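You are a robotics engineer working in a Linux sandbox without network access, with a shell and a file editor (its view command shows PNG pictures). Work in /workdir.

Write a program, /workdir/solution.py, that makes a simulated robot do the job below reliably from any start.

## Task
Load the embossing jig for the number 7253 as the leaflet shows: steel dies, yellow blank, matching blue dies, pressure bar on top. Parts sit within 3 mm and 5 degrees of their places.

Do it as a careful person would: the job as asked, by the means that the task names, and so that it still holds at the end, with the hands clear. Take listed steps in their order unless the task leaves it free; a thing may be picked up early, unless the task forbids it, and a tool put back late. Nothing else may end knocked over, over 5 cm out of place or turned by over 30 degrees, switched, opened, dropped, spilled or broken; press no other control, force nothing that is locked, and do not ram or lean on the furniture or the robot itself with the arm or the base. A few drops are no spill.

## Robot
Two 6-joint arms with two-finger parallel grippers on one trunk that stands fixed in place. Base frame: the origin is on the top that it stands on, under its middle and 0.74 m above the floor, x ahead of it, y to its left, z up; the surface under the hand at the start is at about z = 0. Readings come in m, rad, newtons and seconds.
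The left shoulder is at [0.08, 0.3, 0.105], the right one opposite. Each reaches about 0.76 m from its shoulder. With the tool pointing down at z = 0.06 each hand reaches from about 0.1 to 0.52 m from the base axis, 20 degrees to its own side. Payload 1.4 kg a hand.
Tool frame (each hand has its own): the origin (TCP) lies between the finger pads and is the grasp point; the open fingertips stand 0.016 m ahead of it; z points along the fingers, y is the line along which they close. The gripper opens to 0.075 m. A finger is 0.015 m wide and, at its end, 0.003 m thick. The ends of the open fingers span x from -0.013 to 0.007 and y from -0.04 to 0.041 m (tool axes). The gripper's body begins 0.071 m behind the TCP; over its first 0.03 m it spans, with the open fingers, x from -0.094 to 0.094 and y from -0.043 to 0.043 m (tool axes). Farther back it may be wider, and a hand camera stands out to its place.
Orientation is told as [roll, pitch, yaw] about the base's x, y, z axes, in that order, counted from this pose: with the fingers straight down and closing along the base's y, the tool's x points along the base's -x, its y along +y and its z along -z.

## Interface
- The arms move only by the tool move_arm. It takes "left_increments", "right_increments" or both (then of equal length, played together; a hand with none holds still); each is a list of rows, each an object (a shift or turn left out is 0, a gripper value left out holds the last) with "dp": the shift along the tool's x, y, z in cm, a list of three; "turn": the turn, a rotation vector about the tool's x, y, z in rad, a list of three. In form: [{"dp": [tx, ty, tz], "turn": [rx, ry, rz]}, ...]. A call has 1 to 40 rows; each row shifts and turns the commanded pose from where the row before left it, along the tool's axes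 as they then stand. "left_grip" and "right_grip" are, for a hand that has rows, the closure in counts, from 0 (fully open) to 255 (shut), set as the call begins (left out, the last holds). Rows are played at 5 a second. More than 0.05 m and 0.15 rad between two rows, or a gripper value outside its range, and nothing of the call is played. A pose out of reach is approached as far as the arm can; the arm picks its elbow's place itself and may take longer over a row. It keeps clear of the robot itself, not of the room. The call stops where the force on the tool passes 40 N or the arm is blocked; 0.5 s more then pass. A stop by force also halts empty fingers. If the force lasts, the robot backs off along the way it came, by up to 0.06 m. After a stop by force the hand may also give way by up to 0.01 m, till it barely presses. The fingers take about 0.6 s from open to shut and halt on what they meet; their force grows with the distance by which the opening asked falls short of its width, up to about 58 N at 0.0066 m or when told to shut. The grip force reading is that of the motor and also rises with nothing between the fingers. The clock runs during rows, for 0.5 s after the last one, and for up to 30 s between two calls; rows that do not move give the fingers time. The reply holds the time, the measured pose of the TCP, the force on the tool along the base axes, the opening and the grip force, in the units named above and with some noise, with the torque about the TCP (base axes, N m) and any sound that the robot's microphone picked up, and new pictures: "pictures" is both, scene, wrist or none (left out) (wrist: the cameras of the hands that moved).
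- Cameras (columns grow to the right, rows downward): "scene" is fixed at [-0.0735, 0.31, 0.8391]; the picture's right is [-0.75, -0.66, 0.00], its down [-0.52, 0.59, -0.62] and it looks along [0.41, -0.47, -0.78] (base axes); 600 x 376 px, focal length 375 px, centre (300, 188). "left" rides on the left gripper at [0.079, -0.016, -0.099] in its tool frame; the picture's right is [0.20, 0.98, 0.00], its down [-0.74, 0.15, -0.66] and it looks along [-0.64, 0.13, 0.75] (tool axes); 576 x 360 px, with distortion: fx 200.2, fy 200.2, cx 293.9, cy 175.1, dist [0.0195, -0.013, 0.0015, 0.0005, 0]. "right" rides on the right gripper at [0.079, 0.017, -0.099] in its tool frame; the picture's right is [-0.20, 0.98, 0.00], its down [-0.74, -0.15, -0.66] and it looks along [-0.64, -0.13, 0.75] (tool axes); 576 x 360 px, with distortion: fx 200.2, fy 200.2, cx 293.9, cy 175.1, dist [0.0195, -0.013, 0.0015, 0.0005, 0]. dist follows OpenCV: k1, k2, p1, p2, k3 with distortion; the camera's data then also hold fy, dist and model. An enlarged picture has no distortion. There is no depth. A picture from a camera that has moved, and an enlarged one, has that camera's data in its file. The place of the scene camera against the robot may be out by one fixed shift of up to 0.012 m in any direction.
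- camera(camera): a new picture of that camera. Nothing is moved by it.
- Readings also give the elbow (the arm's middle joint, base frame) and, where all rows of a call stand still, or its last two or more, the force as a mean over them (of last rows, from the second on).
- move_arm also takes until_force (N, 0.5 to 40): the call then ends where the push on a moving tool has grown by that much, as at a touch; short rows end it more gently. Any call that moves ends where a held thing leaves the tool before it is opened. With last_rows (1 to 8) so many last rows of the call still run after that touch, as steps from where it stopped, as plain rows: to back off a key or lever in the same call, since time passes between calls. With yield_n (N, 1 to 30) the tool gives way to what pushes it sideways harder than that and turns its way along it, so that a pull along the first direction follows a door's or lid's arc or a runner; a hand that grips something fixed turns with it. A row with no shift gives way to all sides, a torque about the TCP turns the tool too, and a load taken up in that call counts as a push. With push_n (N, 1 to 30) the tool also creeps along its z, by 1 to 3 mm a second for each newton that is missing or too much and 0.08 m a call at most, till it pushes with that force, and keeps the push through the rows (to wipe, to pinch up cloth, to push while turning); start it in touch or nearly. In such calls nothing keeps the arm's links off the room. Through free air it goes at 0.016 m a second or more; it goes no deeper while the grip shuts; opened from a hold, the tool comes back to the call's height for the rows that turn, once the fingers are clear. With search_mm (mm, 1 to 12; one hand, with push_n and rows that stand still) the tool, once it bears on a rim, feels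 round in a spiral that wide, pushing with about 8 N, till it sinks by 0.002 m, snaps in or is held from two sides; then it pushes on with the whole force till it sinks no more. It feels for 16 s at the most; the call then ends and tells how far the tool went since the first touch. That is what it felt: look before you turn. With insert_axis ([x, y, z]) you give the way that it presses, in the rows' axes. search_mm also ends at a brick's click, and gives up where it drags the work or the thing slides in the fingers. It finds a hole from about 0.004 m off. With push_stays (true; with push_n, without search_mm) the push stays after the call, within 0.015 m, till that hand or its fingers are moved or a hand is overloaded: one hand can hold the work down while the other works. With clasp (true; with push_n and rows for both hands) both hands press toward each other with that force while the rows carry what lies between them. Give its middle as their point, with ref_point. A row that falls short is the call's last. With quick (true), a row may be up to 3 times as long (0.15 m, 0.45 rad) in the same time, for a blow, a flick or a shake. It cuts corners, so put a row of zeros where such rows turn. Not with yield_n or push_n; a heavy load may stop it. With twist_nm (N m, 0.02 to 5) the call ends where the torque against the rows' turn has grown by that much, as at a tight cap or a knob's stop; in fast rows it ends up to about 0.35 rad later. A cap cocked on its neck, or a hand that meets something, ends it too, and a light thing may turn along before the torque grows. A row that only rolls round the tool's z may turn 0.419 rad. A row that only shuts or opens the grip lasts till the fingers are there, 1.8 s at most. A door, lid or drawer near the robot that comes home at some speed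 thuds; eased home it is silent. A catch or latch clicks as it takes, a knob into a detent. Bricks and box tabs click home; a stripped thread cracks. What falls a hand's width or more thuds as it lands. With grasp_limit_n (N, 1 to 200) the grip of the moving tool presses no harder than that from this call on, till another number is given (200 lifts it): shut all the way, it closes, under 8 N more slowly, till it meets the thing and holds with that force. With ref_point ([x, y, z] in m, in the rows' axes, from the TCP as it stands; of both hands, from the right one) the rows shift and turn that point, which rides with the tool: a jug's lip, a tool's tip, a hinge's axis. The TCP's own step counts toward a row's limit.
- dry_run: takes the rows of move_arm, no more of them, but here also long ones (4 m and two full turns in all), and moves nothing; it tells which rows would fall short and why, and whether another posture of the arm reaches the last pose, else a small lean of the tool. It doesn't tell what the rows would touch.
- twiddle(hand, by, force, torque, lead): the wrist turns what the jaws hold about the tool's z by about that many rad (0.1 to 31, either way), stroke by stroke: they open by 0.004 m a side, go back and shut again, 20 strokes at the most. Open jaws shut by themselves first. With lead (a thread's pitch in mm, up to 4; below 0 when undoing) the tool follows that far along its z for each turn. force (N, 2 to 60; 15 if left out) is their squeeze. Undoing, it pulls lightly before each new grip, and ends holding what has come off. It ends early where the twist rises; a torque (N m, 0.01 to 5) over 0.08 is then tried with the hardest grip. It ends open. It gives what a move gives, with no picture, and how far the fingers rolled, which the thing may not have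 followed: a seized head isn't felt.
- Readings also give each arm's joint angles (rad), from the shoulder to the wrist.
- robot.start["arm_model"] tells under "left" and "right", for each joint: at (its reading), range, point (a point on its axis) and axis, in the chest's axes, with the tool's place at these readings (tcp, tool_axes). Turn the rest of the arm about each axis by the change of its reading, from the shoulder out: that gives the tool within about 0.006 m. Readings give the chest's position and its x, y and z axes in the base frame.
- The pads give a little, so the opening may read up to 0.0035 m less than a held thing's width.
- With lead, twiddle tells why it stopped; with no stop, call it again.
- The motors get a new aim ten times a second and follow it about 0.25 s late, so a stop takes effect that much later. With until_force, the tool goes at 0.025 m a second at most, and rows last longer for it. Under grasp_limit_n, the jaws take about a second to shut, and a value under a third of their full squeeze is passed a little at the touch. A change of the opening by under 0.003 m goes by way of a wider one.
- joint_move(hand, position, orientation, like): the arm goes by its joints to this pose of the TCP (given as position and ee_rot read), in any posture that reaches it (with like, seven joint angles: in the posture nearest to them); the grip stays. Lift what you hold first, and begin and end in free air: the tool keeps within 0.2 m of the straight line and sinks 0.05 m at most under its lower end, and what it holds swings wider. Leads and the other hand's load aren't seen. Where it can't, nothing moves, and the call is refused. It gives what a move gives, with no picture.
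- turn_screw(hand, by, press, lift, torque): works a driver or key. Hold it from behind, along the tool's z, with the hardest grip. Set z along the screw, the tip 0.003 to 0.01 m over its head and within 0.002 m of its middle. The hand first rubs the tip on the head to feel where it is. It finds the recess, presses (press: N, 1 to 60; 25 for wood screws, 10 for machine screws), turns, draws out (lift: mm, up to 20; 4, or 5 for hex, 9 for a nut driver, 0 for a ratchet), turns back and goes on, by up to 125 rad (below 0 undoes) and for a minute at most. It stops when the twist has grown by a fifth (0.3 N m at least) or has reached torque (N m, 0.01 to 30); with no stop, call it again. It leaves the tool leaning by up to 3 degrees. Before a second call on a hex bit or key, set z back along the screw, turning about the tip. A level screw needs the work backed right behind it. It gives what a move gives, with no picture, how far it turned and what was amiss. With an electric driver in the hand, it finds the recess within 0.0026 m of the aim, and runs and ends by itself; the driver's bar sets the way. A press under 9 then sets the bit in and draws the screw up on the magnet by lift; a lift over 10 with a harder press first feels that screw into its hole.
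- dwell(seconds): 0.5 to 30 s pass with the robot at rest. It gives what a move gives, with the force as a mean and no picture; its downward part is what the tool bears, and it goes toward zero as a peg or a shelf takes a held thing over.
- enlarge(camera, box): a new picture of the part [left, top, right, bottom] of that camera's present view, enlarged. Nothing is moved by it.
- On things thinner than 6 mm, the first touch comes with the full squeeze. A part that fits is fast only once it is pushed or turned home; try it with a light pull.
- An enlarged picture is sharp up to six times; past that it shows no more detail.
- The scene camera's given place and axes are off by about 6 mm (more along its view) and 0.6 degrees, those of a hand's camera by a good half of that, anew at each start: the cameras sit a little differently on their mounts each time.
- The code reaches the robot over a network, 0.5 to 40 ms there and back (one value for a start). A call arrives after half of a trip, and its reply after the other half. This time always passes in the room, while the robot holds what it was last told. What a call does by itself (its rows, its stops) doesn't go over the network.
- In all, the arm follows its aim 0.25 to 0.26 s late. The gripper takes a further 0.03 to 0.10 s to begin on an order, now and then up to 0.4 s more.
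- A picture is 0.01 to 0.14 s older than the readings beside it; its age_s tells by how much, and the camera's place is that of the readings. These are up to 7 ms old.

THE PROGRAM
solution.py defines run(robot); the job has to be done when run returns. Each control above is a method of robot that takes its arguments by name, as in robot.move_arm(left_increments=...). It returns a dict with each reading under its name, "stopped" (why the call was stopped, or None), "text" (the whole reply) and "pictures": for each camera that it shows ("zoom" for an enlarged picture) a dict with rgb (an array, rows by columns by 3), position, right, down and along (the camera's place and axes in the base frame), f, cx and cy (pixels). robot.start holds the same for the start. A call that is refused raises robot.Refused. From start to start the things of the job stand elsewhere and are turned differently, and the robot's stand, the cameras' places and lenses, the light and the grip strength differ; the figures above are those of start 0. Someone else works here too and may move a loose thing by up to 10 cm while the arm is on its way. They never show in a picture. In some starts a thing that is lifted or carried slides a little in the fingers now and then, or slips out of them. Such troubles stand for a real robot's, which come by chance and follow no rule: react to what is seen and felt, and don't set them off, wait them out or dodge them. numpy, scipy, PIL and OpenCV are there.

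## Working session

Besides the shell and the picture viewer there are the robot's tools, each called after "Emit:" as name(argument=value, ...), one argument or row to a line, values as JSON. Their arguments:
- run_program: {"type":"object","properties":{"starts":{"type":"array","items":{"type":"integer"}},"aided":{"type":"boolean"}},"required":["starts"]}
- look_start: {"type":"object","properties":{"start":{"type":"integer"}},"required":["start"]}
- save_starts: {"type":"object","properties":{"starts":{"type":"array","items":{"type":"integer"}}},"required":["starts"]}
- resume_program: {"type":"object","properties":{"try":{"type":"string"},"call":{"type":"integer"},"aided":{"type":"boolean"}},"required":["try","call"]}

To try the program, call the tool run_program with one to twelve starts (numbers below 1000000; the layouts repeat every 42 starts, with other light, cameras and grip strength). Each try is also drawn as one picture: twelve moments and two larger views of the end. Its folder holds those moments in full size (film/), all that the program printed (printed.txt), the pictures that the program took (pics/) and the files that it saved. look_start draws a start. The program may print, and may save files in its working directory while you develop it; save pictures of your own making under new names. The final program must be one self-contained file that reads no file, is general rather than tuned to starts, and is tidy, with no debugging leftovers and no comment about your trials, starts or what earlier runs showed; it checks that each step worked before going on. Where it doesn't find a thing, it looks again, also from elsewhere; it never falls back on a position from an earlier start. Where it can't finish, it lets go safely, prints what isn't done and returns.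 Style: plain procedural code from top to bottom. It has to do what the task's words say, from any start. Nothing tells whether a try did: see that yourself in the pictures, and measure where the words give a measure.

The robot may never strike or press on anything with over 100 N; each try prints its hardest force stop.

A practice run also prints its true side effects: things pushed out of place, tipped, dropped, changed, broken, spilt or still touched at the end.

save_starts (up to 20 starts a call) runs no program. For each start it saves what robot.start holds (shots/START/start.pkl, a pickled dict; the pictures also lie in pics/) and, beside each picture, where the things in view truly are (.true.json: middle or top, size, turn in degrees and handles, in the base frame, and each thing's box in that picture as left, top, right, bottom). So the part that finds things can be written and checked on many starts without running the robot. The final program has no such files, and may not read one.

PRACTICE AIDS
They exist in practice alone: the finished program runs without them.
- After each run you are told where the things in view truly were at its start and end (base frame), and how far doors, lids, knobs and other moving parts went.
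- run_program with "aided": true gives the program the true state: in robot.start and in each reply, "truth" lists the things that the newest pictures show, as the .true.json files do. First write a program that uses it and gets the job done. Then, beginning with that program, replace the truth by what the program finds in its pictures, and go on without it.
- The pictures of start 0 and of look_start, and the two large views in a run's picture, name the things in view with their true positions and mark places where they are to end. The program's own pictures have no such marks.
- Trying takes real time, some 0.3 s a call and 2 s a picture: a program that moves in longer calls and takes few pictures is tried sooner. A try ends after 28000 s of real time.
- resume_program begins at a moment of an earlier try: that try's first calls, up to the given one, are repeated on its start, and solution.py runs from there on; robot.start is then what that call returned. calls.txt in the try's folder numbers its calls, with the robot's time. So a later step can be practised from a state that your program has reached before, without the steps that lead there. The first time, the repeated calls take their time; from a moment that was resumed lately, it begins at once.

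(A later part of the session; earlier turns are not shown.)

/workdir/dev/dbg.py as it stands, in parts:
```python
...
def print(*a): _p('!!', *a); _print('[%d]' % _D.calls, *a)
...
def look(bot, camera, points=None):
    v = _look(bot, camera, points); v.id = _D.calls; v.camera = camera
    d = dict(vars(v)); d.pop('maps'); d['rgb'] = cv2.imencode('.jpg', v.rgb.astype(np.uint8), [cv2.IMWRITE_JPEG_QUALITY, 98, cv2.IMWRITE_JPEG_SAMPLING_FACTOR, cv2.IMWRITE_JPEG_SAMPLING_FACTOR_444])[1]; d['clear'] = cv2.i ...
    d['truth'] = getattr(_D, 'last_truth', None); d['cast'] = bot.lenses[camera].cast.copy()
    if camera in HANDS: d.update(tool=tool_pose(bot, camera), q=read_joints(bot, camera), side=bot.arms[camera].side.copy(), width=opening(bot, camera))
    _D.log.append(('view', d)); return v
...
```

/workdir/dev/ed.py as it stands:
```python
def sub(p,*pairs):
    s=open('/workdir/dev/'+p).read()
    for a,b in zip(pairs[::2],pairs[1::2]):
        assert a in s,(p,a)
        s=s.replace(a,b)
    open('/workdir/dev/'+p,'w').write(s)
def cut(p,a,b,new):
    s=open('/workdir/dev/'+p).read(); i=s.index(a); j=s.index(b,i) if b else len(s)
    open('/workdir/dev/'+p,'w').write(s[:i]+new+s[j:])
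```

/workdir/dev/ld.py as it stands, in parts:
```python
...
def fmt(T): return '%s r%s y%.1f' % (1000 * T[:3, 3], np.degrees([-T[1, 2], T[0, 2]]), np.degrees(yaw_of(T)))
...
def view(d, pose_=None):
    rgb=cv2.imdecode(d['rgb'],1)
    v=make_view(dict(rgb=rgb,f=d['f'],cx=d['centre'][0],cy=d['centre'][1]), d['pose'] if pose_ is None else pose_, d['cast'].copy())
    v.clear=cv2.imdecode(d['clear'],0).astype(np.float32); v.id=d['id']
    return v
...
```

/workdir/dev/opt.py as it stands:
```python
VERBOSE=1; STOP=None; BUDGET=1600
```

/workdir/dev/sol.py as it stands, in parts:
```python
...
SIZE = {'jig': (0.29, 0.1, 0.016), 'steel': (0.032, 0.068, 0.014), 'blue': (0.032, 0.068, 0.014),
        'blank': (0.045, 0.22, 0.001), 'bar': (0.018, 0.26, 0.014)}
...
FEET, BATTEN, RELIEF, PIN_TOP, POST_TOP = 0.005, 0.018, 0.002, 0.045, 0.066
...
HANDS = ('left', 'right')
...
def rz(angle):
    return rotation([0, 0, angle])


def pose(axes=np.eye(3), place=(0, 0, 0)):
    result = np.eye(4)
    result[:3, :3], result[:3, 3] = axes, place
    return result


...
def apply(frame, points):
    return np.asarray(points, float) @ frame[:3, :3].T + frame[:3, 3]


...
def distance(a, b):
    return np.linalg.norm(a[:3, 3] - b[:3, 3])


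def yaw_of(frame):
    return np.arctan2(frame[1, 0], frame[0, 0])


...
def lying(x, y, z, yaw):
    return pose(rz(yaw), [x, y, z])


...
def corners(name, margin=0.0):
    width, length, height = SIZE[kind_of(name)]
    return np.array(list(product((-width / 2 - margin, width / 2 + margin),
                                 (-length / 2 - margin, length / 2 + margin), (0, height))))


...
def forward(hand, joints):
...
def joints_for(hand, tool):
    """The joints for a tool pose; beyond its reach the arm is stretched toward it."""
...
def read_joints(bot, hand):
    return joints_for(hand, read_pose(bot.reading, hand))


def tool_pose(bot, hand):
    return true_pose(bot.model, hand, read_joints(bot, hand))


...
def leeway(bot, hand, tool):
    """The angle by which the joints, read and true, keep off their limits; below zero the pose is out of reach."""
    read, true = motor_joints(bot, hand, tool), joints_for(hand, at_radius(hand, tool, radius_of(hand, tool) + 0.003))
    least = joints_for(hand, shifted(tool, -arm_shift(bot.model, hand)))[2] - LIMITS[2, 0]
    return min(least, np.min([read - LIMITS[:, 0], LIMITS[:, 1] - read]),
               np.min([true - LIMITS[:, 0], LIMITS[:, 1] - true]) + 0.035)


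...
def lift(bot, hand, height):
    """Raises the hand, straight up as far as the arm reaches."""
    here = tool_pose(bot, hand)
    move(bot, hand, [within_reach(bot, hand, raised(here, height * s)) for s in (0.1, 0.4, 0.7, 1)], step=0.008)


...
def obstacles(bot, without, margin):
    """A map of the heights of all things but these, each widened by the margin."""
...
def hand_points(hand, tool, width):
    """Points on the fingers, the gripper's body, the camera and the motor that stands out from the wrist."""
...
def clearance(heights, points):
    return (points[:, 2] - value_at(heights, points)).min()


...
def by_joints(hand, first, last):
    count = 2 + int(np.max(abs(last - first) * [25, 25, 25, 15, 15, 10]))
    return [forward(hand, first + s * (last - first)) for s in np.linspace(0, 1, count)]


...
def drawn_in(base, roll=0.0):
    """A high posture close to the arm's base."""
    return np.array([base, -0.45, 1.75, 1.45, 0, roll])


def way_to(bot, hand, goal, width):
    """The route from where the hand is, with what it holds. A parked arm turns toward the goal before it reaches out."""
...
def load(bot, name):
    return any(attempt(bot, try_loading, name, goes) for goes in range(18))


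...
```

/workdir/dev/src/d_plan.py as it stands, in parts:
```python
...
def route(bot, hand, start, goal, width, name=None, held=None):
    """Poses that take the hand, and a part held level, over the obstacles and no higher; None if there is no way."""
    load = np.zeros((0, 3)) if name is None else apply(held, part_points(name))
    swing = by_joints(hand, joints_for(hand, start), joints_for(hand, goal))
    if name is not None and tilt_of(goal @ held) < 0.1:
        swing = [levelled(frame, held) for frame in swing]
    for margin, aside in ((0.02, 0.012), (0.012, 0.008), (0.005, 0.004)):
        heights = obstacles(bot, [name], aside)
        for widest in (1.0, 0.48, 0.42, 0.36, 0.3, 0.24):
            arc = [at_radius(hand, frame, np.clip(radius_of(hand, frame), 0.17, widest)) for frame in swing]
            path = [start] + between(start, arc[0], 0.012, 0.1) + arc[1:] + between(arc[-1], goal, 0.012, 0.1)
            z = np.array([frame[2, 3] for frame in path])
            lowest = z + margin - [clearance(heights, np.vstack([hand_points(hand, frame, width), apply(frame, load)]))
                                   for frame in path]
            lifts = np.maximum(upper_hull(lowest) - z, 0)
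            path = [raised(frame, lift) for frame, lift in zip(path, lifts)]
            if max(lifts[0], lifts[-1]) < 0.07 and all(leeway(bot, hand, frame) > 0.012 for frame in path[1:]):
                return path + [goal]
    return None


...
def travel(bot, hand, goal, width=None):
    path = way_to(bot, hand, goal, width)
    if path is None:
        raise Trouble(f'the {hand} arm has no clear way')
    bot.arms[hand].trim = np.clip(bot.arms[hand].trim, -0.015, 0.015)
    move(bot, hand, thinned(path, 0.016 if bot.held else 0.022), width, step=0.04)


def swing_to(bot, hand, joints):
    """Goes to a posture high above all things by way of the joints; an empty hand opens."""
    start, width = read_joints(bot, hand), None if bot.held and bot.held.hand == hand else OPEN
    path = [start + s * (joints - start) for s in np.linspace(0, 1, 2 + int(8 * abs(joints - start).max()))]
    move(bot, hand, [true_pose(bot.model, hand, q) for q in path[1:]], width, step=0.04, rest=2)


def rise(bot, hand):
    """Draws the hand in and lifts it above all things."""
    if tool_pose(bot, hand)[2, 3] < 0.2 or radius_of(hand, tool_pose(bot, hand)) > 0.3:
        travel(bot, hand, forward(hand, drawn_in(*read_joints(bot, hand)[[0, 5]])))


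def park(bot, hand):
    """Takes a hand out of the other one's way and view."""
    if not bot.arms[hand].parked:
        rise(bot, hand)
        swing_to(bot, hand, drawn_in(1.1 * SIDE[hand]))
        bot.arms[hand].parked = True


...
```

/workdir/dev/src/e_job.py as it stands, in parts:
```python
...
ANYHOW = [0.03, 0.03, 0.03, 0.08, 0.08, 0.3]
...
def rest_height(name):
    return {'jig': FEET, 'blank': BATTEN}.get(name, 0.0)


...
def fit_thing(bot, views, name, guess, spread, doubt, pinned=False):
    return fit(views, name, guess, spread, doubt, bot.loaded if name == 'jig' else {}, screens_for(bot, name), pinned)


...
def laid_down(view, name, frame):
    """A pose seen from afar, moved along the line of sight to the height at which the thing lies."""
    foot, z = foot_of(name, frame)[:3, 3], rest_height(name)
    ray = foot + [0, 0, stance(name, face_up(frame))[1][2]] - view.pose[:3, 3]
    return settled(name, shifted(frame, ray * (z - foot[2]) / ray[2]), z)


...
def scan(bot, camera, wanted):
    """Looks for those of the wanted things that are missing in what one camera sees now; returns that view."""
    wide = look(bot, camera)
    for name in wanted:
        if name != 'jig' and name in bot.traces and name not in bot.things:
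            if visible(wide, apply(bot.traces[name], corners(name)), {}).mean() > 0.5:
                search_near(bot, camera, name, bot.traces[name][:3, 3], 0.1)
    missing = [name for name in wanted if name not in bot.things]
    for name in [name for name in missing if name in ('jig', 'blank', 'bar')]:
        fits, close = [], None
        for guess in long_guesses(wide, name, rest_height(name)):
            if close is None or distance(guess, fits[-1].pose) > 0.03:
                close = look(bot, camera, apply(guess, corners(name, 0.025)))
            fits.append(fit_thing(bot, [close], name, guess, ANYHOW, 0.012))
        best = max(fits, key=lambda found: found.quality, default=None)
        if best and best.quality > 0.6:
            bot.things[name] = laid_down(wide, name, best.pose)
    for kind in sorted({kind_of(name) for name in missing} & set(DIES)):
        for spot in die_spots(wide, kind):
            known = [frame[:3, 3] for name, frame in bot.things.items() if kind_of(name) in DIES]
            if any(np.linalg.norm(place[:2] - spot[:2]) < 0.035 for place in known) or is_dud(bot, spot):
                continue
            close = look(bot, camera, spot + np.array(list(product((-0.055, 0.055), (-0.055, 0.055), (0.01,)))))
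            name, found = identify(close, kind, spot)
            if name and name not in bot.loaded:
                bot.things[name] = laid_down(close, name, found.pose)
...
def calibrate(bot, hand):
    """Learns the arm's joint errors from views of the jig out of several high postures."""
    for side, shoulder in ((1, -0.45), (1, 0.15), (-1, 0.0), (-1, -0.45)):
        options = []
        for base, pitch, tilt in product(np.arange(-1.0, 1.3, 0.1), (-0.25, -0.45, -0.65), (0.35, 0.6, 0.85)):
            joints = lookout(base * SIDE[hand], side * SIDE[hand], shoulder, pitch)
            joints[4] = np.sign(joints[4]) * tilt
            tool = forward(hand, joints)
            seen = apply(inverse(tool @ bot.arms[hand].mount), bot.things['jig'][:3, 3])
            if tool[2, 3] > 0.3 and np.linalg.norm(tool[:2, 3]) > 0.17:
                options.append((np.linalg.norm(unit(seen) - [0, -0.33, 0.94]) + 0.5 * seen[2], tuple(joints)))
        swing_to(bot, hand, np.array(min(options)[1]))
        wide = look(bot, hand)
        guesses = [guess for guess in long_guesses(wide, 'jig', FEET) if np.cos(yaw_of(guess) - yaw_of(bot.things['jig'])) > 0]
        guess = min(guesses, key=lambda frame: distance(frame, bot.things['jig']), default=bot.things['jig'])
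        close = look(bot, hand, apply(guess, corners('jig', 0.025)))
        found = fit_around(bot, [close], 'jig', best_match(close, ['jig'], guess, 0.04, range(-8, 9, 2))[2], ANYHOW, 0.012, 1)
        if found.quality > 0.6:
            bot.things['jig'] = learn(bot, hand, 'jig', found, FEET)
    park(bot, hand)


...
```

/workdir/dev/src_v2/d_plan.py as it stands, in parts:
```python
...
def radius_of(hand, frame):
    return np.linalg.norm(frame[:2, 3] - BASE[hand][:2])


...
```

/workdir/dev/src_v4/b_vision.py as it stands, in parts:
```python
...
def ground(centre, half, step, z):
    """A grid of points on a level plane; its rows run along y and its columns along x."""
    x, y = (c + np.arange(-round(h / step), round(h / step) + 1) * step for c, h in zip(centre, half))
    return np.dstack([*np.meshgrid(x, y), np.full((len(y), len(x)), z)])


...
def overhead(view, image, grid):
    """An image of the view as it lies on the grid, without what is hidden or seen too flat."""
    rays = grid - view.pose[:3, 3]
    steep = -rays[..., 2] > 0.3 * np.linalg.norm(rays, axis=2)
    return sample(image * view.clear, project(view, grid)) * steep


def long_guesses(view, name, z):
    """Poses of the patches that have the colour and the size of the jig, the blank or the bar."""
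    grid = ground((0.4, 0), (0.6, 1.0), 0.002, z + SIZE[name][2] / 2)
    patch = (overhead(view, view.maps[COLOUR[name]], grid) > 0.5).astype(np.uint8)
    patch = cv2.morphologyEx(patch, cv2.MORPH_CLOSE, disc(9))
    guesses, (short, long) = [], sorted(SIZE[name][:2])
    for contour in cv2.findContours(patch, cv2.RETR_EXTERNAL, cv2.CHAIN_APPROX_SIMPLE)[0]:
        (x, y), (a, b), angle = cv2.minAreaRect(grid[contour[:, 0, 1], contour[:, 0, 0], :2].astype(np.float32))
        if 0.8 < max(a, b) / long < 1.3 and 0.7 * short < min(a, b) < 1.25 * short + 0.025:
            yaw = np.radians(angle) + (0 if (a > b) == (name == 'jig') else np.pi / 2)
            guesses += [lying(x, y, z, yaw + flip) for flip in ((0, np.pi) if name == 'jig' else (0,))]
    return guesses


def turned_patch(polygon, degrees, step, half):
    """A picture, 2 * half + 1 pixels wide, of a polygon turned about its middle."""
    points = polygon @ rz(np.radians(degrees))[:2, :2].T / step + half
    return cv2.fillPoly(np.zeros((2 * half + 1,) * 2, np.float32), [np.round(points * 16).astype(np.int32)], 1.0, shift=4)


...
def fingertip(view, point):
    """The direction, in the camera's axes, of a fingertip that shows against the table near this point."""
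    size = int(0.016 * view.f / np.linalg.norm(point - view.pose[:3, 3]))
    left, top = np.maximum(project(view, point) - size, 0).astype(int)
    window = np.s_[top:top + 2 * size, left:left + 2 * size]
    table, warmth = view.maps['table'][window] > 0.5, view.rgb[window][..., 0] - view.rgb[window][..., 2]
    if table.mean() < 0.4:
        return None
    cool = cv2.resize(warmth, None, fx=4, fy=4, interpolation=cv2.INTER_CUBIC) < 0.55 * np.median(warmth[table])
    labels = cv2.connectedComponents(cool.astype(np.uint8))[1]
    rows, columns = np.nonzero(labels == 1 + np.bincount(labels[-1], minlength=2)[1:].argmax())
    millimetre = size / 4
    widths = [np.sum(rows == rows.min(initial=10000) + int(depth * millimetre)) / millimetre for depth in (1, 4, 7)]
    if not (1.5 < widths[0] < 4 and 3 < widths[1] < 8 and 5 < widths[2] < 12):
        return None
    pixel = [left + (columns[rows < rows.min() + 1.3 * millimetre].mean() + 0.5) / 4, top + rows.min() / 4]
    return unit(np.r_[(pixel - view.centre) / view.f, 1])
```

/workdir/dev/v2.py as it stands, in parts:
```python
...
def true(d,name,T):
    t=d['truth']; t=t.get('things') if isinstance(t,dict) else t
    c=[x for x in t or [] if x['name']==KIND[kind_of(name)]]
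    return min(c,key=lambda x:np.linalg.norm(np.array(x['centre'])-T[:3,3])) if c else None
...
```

```bash
cd /workdir/dev; python - <<'EOF'
from ed import *
sub('src/b_vision.py',"1.5 < widths[0] < 4 and 3 < widths[1] < 8 and 5 < widths[2] < 12","2.5 < widths[0] < 5 and 5 < widths[1] < 8.5 and 7.5 < widths[2] < 12.5")
sub('src/b_vision.py','''def turned_patch(''','''def shows_stripe(view, frame):
    """Whether the yellow stripe shows on the side where a jig at this pose has it, and not on the other."""
    band = ground((0, -0.045), (0.094, 0.002), 0.002, SIZE['jig'][2])
    own, other = (overhead(view, view.maps['yellow'], apply(frame, band * [1, side, 1])).mean() for side in (1, -1))
    return own > 0.08 + 3 * other


def turned_patch(''')
sub('src/e_job.py','''        best = max(fits, key=lambda found: found.quality, default=None)
        if best and best.quality > 0.6:
            bot.things[name] = laid_down(wide, name, best.pose)
''','''        best = max(fits, key=lambda found: found.quality, default=None)
        if best and best.quality > 0.6:
            bot.things[name] = laid_down(wide, name, best.pose)
''')
cut('src/e_job.py',"        fits, close = [], None\n","    for kind in sorted(",'''        best = 0.6
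        for guess in long_guesses(wide, name, rest_height(name)):
            close = look(bot, camera, apply(guess, corners(name, 0.025)))
            for flip in (0, np.pi) if name == 'jig' else (0,):
                found = fit_thing(bot, [close], name, guess @ pose(rz(flip)), ANYHOW, 0.012)
                if found.quality > best and (name != 'jig' or shows_stripe(close, found.pose)):
                    best, bot.things[name] = found.quality, laid_down(wide, name, found.pose)
''')
sub('src/b_vision.py',"            guesses += [lying(x, y, z, yaw + flip) for flip in ((0, np.pi) if name == 'jig' else (0,))]\n","            guesses.append(lying(x, y, z, yaw))\n")
sub('src/e_job.py','''        wide = look(bot, hand)
        guesses = [guess for guess in long_guesses(wide, 'jig', FEET) if np.cos(yaw_of(guess) - yaw_of(bot.things['jig'])) > 0]
        guess = min(guesses, key=lambda frame: distance(frame, bot.things['jig']), default=bot.things['jig'])
''','''        known = bot.things['jig']
        guess = min(long_guesses(look(bot, hand), 'jig', FEET), key=lambda frame: distance(frame, known), default=known)
        guess = guess @ pose(rz(np.pi * (np.cos(yaw_of(guess) - yaw_of(known)) < 0)))
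''')
EOF
./build.sh dbg.py opt.py; python z11.py | awk '{print $1,$2,$3,$(NF-2),$(NF-1),$NF}' | grep -v None; grep -v "both\|sight" ../runs/028_start28/dbg.txt | head -50
```

```text
028_start9 right 7 [-4.6 -1.1 -0.7]
028_start9 right 9 [-4.8 -1.3 -0.4]
028_start9 right 15 [-4.5 -1.1 -0.7]
028_start9 right 19 [-4.3 -1. -0.9]
028_start28 left 5 [-5.8 -0.3 1.6]
028_start28 left 9 [-5.9 -0.3 1.5]
028_start28 left 11 [-5.9 -0.3 1.5]
028_start28 left 13 [-5.8 -0.3 1.4]
028_start28 left 15 [-5.8 -0.3 1.5]
021_start17 left 5 [-7.7 0.7 0.5]
021_start17 left 11 [-7.6 0.7 0.4]
021_start17 left 13 [-7.5 0.7 0.4]
021_start17 left 15 [-7.7 0.8 0.5]
021_start17 right 23 0.9 -1.7 -0.5]
028_start6 left 5 [-1.7 7. 0.4]
028_start6 left 11 [-1.7 7. 0.3]
[ 15   33] !! The left camera has not seen its fingertips; its place is taken as given.
[ 15   33] mount left [ 78.5 -15.4 -99.1]
[ 21   54] mount right [  77.5   15.  -100.5]
[ 42  124] calib left [ 0.  -0.7  0.5  1.2 -1.6 -1.   0.7 -0.2] [ 6.7  3.6 -9.5] [220.2 -79.6   5.5] r[0.  0.2] y146.0
[ 56  162] calib right [-0.3  0.2  0.5 -0.8 -0.7 -0.4  0.9 -0.2] [-2.   4.5  1.8] [224.9 -83.4   7.2] r[-0.3 -0.3] y146.5
[ 93  235]   thing jig [224.9 -83.4   7.2] r[-0.3 -0.3] y146.5
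[ 93  235]   thing steel 2 [171.7 164.6   0. ] r[-0.  0.] y59.5
[ 93  235]   thing steel 7 [318.8 223.1   0. ] r[0. 0.] y4.0
[ 93  235]   thing steel 5 [164.7  73.3   0. ] r[-0.  0.] y-83.5
[ 93  235]   thing steel 3 [417.4  -6.7   0. ] r[-0. -0.] y-27.0
[ 93  235]   thing blank [524.8  69.7  18. ] r[0. 0.] y176.4
[ 93  235]   thing bar [ 536.4 -296.2    0. ] r[-0. -0.] y1.7
[ 93  235]   thing blue 2 [ 448.6 -323.3    0. ] r[-0. -0.] y101.5
[ 93  235]   thing blue 3 [ 441.5 -108.3    0. ] r[-0. -0.] y11.1
[ 93  235]   thing blue 7 [ 196.5 -264.7   -0. ] r[-0.  0.] y-84.3
[ 93  235]   thing blue 5 [ 310.9 -330.4    0. ] r[0. 0.] y17.8
[ 93  235] survey found 11
[ 93  235] === LOAD steel 7 call 93
[ 95  241] GRASP steel 7 left cost 0.2 span 32 z-axis [  0.   17.4 -98.5] at [318.8 223.1   0. ] r[0. 0.] y4.0
[112  268]  held [-5.2  0.5 18.4] n [ 18.   0. -98.] True w31.4
[133  308] SEATED steel 7 [ 0.  -0.7 -0.8] r[0.4 0.1] y-0.1 q0.99 jig [215.4 -91.3   5.8] r[0.2 0.2] y147.1 TRUE[220 -86 z0 y147 t0]
[133  308] === LOAD steel 2 call 133
[133  309] !! The left arm has no clear way.
[134  312] !! The left arm has no clear way.
[134  313] !! The left arm has no clear way.
[134  314] !! The left arm has no clear way.
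[134  316] !! The left arm has no clear way.
[134  317] !! The left arm has no clear way.
[134  318] !! The left arm has no clear way.
[134  319] !! The left arm has no clear way.
[134  320] !! The left arm has no clear way.
[134  321] !! The left arm has no clear way.
[134  322] !! The left arm has no clear way.
[134  324] !! The left arm has no clear way.
[134  325] !! The left arm has no clear way.
[134  326] !! The left arm has no clear way.
[134  327] !! The left arm has no clear way.
[134  329] !! The left arm has no clear way.
[134  330] !! The left arm has no clear way.
[134  331] !! The left arm has no clear way.
[134  331] !! The left arm has no clear way.
[134  331] !! Not done: steel 2, steel 5, steel 3, blank, blue 7, blue 2, blue 5, blue 3, bar.
[134  331] end
```

```bash
cd /workdir/dev; cat z7.py; cat > z12.py <<'EOF'
from ld import *
import sys
d,c=pickle.load(open('../runs/028_start28/state_steel2.pkl','rb')); bot=SimpleNamespace(**d)
hand='left'; T=tool_pose(bot,hand); print(fmt(T), np.degrees(read_joints(bot,hand)), leeway(bot,hand,T), {h:bot.arms[h].parked for h in HANDS})
goal=forward(hand, drawn_in(*read_joints(bot, hand)[[0, 5]])); print(fmt(goal), leeway(bot,hand,goal))
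H=obstacles(bot,[],0.004)
for fr in by_joints(hand,joints_for(hand,T),joints_for(hand,goal)):
    print(fmt(fr), '%.0f'%(1000*clearance(H,hand_points(hand,fr,0.04))), '%.3f'%leeway(bot,hand,fr))
print(way_to(bot,hand,goal,None) is not None)
EOF
python z12.py; grep -n "shows_stripe" src/*.py
```

```text
from ld import *
import time,sol,sys
for s in ('21','11','10','17'):
    d,n=pickle.load(open(f'st_{s}.pkl','rb')); bot=SimpleNamespace(**d); bot.tried=[]
    bot.robot=SimpleNamespace(dry_run=lambda **k:{'text':''}); sol.park=lambda *a:None
    for h in HANDS:
        T=forward(h,drawn_in(1.1*SIDE[h])); bot.arms[h].parked=True
        bot.reading[h+'_position']=T[:3,3]; bot.reading[h+'_ee_rot']=Rotation.from_matrix(T[:3,:3]@DOWN).as_euler('xyz')
    for name in ORDER[:4]:
        while radius_of('left',bot.things[name])>0.58 and radius_of('right',bot.things[name])>0.58:
            t=time.time(); r=choose_push(bot,name); t=time.time()-t; g=choose_grasp(bot,name)
            print(s,name,'r%.3f'%radius_of('left',bot.things[name]),1000*bot.things[name][:2,3],'grasp',g and round(pick_cost(bot,g[0],name,bot.things[name],g[1],obstacles(bot,[name],0.004)),1), r and (100*r[1][0][:3,2],100*r[1][0][:3,0],len(r[1]),1000*r[2]),'%.1fs'%t)
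            if not r: break
            bot.things[name]=shifted(bot.things[name],r[2])
[ 279.2 -137.8   78.7] r[ 6.8 -3.2] y-122.9 [-57.5  42.3  56.5  75.8  -5.  115.5] 0.0430389160861524 {'left': False, 'right': True}
[152.3  80.9 251.2] r[18.4 11.7] y-123.7 -0.0036834028742536162
[ 279.2 -137.8   78.7] r[ 6.8 -3.2] y-122.9 27 0.043
[ 276.5 -133.1   89.4] r[ 7.2 -2.7] y-122.9 38 0.042
[ 273.6 -128.2   99.8] r[ 7.6 -2.2] y-123.0 49 0.041
[ 270.6 -123.   109.9] r[ 7.9 -1.7] y-123.0 60 0.040
[ 267.4 -117.5  119.8] r[ 8.3 -1.2] y-123.1 69 0.039
[ 264.1 -111.8  129.3] r[ 8.7 -0.7] y-123.1 76 0.038
[ 260.6 -105.9  138.6] r[ 9.1 -0.3] y-123.2 85 0.037
[257.  -99.8 147.5] r[9.5 0.2] y-123.2 94 0.035
[253.3 -93.5 156. ] r[9.8 0.7] y-123.2 107 0.034
[249.5 -86.9 164.3] r[10.2  1.2] y-123.3 123 0.033
[245.5 -80.2 172.2] r[10.6  1.7] y-123.3 131 0.032
[241.5 -73.4 179.7] r[11.   2.2] y-123.3 138 0.031
[237.3 -66.3 186.9] r[11.4  2.7] y-123.4 127 0.029
[233.1 -59.1 193.7] r[11.8  3.2] y-123.4 135 0.028
[228.8 -51.8 200.1] r[12.1  3.7] y-123.4 158 0.027
[224.5 -44.4 206.2] r[12.5  4.2] y-123.5 164 0.026
[220.  -36.8 211.9] r[12.9  4.6] y-123.5 169 0.024
[215.6 -29.2 217.2] r[13.3  5.1] y-123.5 175 0.023
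[211.1 -21.5 222.1] r[13.6  5.6] y-123.5 181 0.021
[206.5 -13.7 226.6] r[14.   6.1] y-123.6 197 0.020
[201.9  -5.8 230.8] r[14.4  6.6] y-123.6 212 0.018
[197.4   2.1 234.6] r[14.8  7. ] y-123.6 216 0.017
[192.8  10.  237.9] r[15.1  7.5] y-123.6 219 0.015
[188.2  18.  240.9] r[15.5  8. ] y-123.6 222 0.014
[183.6  26.  243.5] r[15.9  8.5] y-123.6 218 0.012
[179.   33.9 245.8] r[16.3  8.9] y-123.7 220 0.010
[174.4  41.9 247.6] r[16.6  9.4] y-123.7 212 0.008
[169.9  49.8 249.1] r[17.   9.9] y-123.7 213 0.006
[165.5  57.7 250.1] r[17.4 10.3] y-123.7 214 0.004
[161.   65.5 250.9] r[17.7 10.8] y-123.7 214 0.001
[156.7  73.2 251.2] r[18.1 11.3] y-123.7 214 -0.001
[152.3  80.9 251.2] r[18.4 11.7] y-123.7 215 -0.004
False
src/b_vision.py:303:def shows_stripe(view, frame):
src/e_job.py:143:                if found.quality > best and (name != 'jig' or shows_stripe(close, found.pose)):
```

```bash
cd /workdir/dev; python - <<'EOF'
from ed import *
cut('src/d_plan.py',"def rise(bot, hand):","def park(",'''def rise(bot, hand):
    """Draws the hand in and lifts it above all things."""
    if tool_pose(bot, hand)[2, 3] < 0.2 or radius_of(hand, tool_pose(bot, hand)) > 0.3:
        base, roll = read_joints(bot, hand)[[0, 5]]
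        joints = drawn_in(base, np.clip(roll, -1.8, 1.8))
        if way_to(bot, hand, forward(hand, joints), None):
            travel(bot, hand, forward(hand, joints))
        else:
            lift(bot, hand, 0.07)
            swing_to(bot, hand, joints)


''')
sub('src/d_plan.py',"""    for margin, aside in ((0.02, 0.012), (0.012, 0.008), (0.005, 0.004)):
""","""    spare = min(0.012, leeway(bot, hand, start) - 0.004)
    for margin, aside in ((0.02, 0.012), (0.012, 0.008), (0.005, 0.004)):
""","leeway(bot, hand, frame) > 0.012 for frame in path[1:]","leeway(bot, hand, frame) > spare for frame in path[1:]")
EOF
./build.sh dbg.py opt.py; python z12.py | tail -1; grep -v "both\|sight" ../runs/028_start25/dbg.txt | cut -c1-170 | head -60
```

```text
False
[  3   15] mount left [  80.5  -16.7 -100.6]
[  7   32] mount right [  83.6   13.1 -103.4]
[ 24   80] calib left [-0.1 -0.4  0.5 -0.2  2.6 -0.2  0.8 -0.2] [ 0.8 -7.3 -1.8] [348.3 -30.1   6.1] r[-0.   0.3] y-89.6
[ 38  114] calib right [-0.1 -0.   0.6 -2.6  0.8  1.5  0.8 -0.2] [-8.3 -1.   1.1] [346.9 -31.3   6.3] r[-0.2 -0.2] y-90.1
[ 77  193]   thing jig [346.9 -31.3   6.3] r[-0.2 -0.2] y-90.1
[ 77  193]   thing steel 7 [455.9 284.3   0. ] r[0. 0.] y-105.9
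[ 77  193]   thing steel 5 [191.9 286.8   0. ] r[ 0. -0.] y10.6
[ 77  193]   thing steel 2 [427.1  89.8  -0. ] r[-0. -0.] y-165.8
[ 77  193]   thing blue 2 [169.1 -67.2   0. ] r[ 0. -0.] y-115.2
[ 77  193]   thing steel 3 [178.7  59.4   0. ] r[ 0. -0.] y175.7
[ 77  193]   thing blank [515.2  67.6  18. ] r[0. 0.] y3.0
[ 77  193]   thing bar [ 513.8 -229.4   -0. ] r[-0. -0.] y164.4
[ 77  193]   thing blue 7 [ 221.4 -254.1    0. ] r[0. 0.] y138.9
[ 77  193]   thing blue 3 [ 332.4 -368.5    0. ] r[0. 0.] y37.4
[ 77  193]   thing blue 5 [ 137.1 -356.3    0. ] r[ 0. -0.] y7.2
[ 77  193] survey found 11
[ 77  193] === LOAD steel 7 call 77
[ 79  197] GRASP steel 7 left cost 0.0 span 32 z-axis [   0.    0. -100.] at [455.9 284.3   0. ] r[0. 0.] y-105.9
[ 98  224]  held [-0.7  0.4 19.4] n [  -0.    0. -100.] True w31.2
[122  264] SEATED steel 7 [-0.1 -0.2  0.4] r[ 0.2 -0.4] y0.1 q0.94 jig [345.8 -30.5   5.4] r[-0.2  0.4] y-90.0 TRUE[345 -30 z0 y-90 t0]
[122  264] === LOAD steel 2 call 122
[123  266] GRASP steel 2 left cost 2.0 span 68 z-axis [   0.    0. -100.] at [427.1  89.8  -0. ] r[-0. -0.] y-165.8
[141  284]  held [-2.3  0.2 20.2] n [   0.    0. -100.] True w67.2
[144  291]  held [-2.7  0.4 20.6] n [   1.    0. -100.] True w67.2
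[153  301]  aside
[154  302] GRASP steel 2 left cost 0.4 span 32 z-axis [  0.   17.4 -98.5] at [440.3  89.7   0. ] r[ 0. -0.] y179.9
[172  322]  held [ 0.2  0.1 16.9] n [-17.  -0. -99.] True w31.6
[289  458] SEATED steel 2 [-0.1 -0.7  0.5] r[-0.2  0.4] y-0.0 q0.90 jig [347.2 -29.9   6. ] r[-0.2  0.2] y-89.8 TRUE[345 -30 z0 y-90 t0]
[289  458] === LOAD steel 5 call 289
[290  459] GRASP steel 5 left cost 0.4 span 32 z-axis [  0.   17.4 -98.5] at [191.9 286.8   0. ] r[ 0. -0.] y10.6
[307  475]  held [-0.4  0.3 18.9] n [-16.  -0. -99.] True w31.5
[339  524] SEATED steel 5 [ 0.2 -0.4  0.6] r[-0.2  0.5] y0.5 q0.90 jig [347.3 -29.7   5.5] r[-0.2  0.4] y-89.8 TRUE[345 -30 z0 y-90 t0]
[339  524] === LOAD steel 3 call 339
[340  525] GRASP steel 3 left cost 1.5 span 32 z-axis [  0.   34.2 -94. ] at [178.7  59.4   0. ] r[ 0. -0.] y175.7
[356  546]  held [ 1.7  0.3 19.4] n [-34.   0. -94.] True w31.3
[431  670] !! The steel 3 does not find its way over the pins.
[433  674]  held [-0.2  0.4 20.1] n [-22.   0. -98.] True w31.3
[436  684]  held [-0.1  0.4 20.3] n [-22.  -0. -98.] True w31.3
[445  696]  aside
[448  704] GRASP steel 3 right cost 0.0 span 32 z-axis [   0.    0. -100.] at [229.2 -30.6   0. ] r[0. 0.] y-120.4
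[465  727]  held [-1.9 -0.3 20.4] n [  -0.   -0. -100.] True w31.5
[489  763] SEATED steel 3 [-0.2 -0.2  0.7] r[0.  0.2] y0.3 q0.95 jig [345.  -30.4   5. ] r[0.3 0.5] y-90.0 TRUE[345 -30 z0 y-90 t0]
[489  763] === LOAD blank call 489
[492  767] GRASP blank left cost 0.4 span 45 z-axis [ -0.  -17.4 -98.5] at [515.2  67.6  18. ] r[0. 0.] y3.0
[505  789]  held [-52.1  -0.3  21.2] n [-17.  -1. -99.] True w44.1
[556  862] SEATED blank [-0.4 -0.7  0.3] r[-0.1 -1.5] y-0.0 q0.99 jig [345.8 -30.9   5.9] r[-0.2  0.3] y-90.1 TRUE[345 -30 z0 y-90 t0]
[556  862] === LOAD blue 7 call 556
[559  870] GRASP blue 7 right cost 0.0 span 32 z-axis [   0.    0. -100.] at [ 221.4 -254.1    0. ] r[0. 0.] y138.9
[575  890]  held [-2.3 -0.2 19.1] n [  -0.   -0. -100.] True w31.0
[578  898]  held [-2.3 -0.2 19.1] n [  -0.   -0. -100.] True w31.0
[588  913]  aside
[591  919] GRASP blue 7 left cost 0.0 span 32 z-axis [   0.    0. -100.] at [ 229.8 -119.9    0. ] r[0. 0.] y119.9
[609  943]  held [-3.5  0.1 18.6] n [   1.   -0. -100.] True w30.6
[644 1006] SEATED blue 7 [-0.2 -0.5  1.1] r[-0.6  0.7] y-0.2 q0.92 jig [344.8 -30.9   4.3] r[-0.1  0.3] y-90.1 TRUE[345 -30 z0 y-90 t0]
[644 1006] === LOAD blue 2 call 644
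[645 1008] GRASP blue 2 left cost 0.4 span 32 z-axis [  0.   17.4 -98.5] at [169.1 -67.2   0. ] r[ 0. -0.] y-115.2
[660 1026]  held [-1.  0. 18.] n [-18.   0. -98.] True w30.9
[685 1069] SEATED blue 2 [ 0.1 -0.5  0.9] r[-0.2  0. ] y0.1 q0.85 jig [345.5 -31.1   4.9] r[-0.1  0.3] y-90.1 TRUE[345 -30 z0 y-90 t0]
[685 1069] === LOAD blue 5 call 685
[688 1076] dry right hand would fall short: row 19, 20 (row 19: the arm would meet the robot's body; short by 0.02 m and 0.0 rad; no clear posture reaches the last pose f
```

```bash
cd /workdir; ls shots/25 shots/25/pics; python - <<'EOF'
import json,glob,numpy as np
for s in range(32):
    f=glob.glob(f'shots/{s}/**/*scene*.true.json',recursive=True)[0]
    t=json.load(open(f)); t=t['things'] if isinstance(t,dict) else t
    o=[]
    for x in t:
        if 'die' in x['name'] or x['name'] in('plate blank','pressure bar'):
            c=np.array(x['centre'][:2]); r=min(np.linalg.norm(c-[0.06,0.3]),np.linalg.norm(c-[0.06,-0.3]))
            if r<0.14 or r>0.6: o.append('%s %.3f (%.2f,%.2f) y%d'%(x['name'][:5],r,*c,x['yaw']))
    j=[x for x in t if x['name']=='embossing jig']
    print(s,len([x for x in t if 'die' in x['name']]),'jig',j and (np.round(j[0]['centre'][:2],2),j[0]['yaw']),o)
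EOF
```

```text
shots/25:
pics
start.pkl

shots/25/pics:
000_left.json
000_left.png
000_left.true.json
000_right.json
000_right.png
000_right.true.json
000_scene.json
000_scene.png
000_scene.true.json
0 8 jig (array([ 0.25, -0.1 ]), -140.0) ['nylon 0.130 (0.19,-0.33) y47']
1 8 jig (array([ 0.32, -0.02]), -109.0) []
2 8 jig (array([ 0.34, -0.03]), -90.0) []
3 7 jig (array([ 0.25, -0.06]), -15.0) []
4 8 jig (array([ 0.26, -0.33]), 75.0) []
5 8 jig (array([ 0.34, -0.03]), -90.0) []
6 8 jig (array([ 0.27, -0.08]), 154.0) []
7 8 jig (array([ 0.24, -0.16]), -88.0) []
8 8 jig (array([ 0.34, -0.13]), -90.0) []
9 8 jig (array([ 0.34, -0.03]), -90.0) []
10 8 jig (array([0.3 , 0.24]), 73.0) ['steel 0.628 (0.69,0.31) y76']
11 8 jig (array([0.46, 0.22]), 48.0) ['steel 0.677 (0.73,0.22) y52']
12 8 jig (array([ 0.34, -0.03]), -90.0) []
13 8 jig (array([ 0.34, -0.03]), -90.0) []
14 8 jig (array([ 0.34, -0.03]), -90.0) []
15 8 jig (array([ 0.29, -0.16]), -167.0) []
16 8 jig (array([ 0.34, -0.13]), -45.0) []
17 8 jig (array([0.34, 0.28]), 118.0) []
18 8 jig (array([ 0.33, -0.05]), -90.0) []
19 8 jig (array([ 0.19, -0.22]), 91.0) []
20 8 jig (array([ 0.34, -0.03]), -90.0) ['nylon 0.123 (0.18,-0.28) y-113']
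21 8 jig (array([0.33, 0.21]), -152.0) ['steel 0.684 (0.74,0.22) y90', 'steel 0.645 (0.69,0.46) y116', 'nylon 0.123 (0.14,-0.21) y83']
22 8 jig (array([ 0.34, -0.03]), -90.0) ['nylon 0.132 (0.19,-0.32) y-165']
23 8 jig (array([ 0.26, -0.  ]), 32.0) []
24 8 jig (array([ 0.34, -0.03]), -90.0) []
25 8 jig (array([ 0.34, -0.03]), -90.0) ['steel 0.137 (0.20,0.29) y10', 'nylon 0.094 (0.14,-0.34) y8']
26 8 jig (array([ 0.3 , -0.15]), -47.0) []
27 7 jig (array([0.35, 0.25]), -53.0) ['steel 0.637 (0.70,0.33) y173']
28 8 jig (array([ 0.22, -0.09]), 147.0) []
29 8 jig (array([ 0.34, -0.03]), -90.0) []
30 8 jig (array([ 0.2 , -0.12]), 83.0) []
31 8 jig (array([ 0.26, -0.01]), -153.0) []
```

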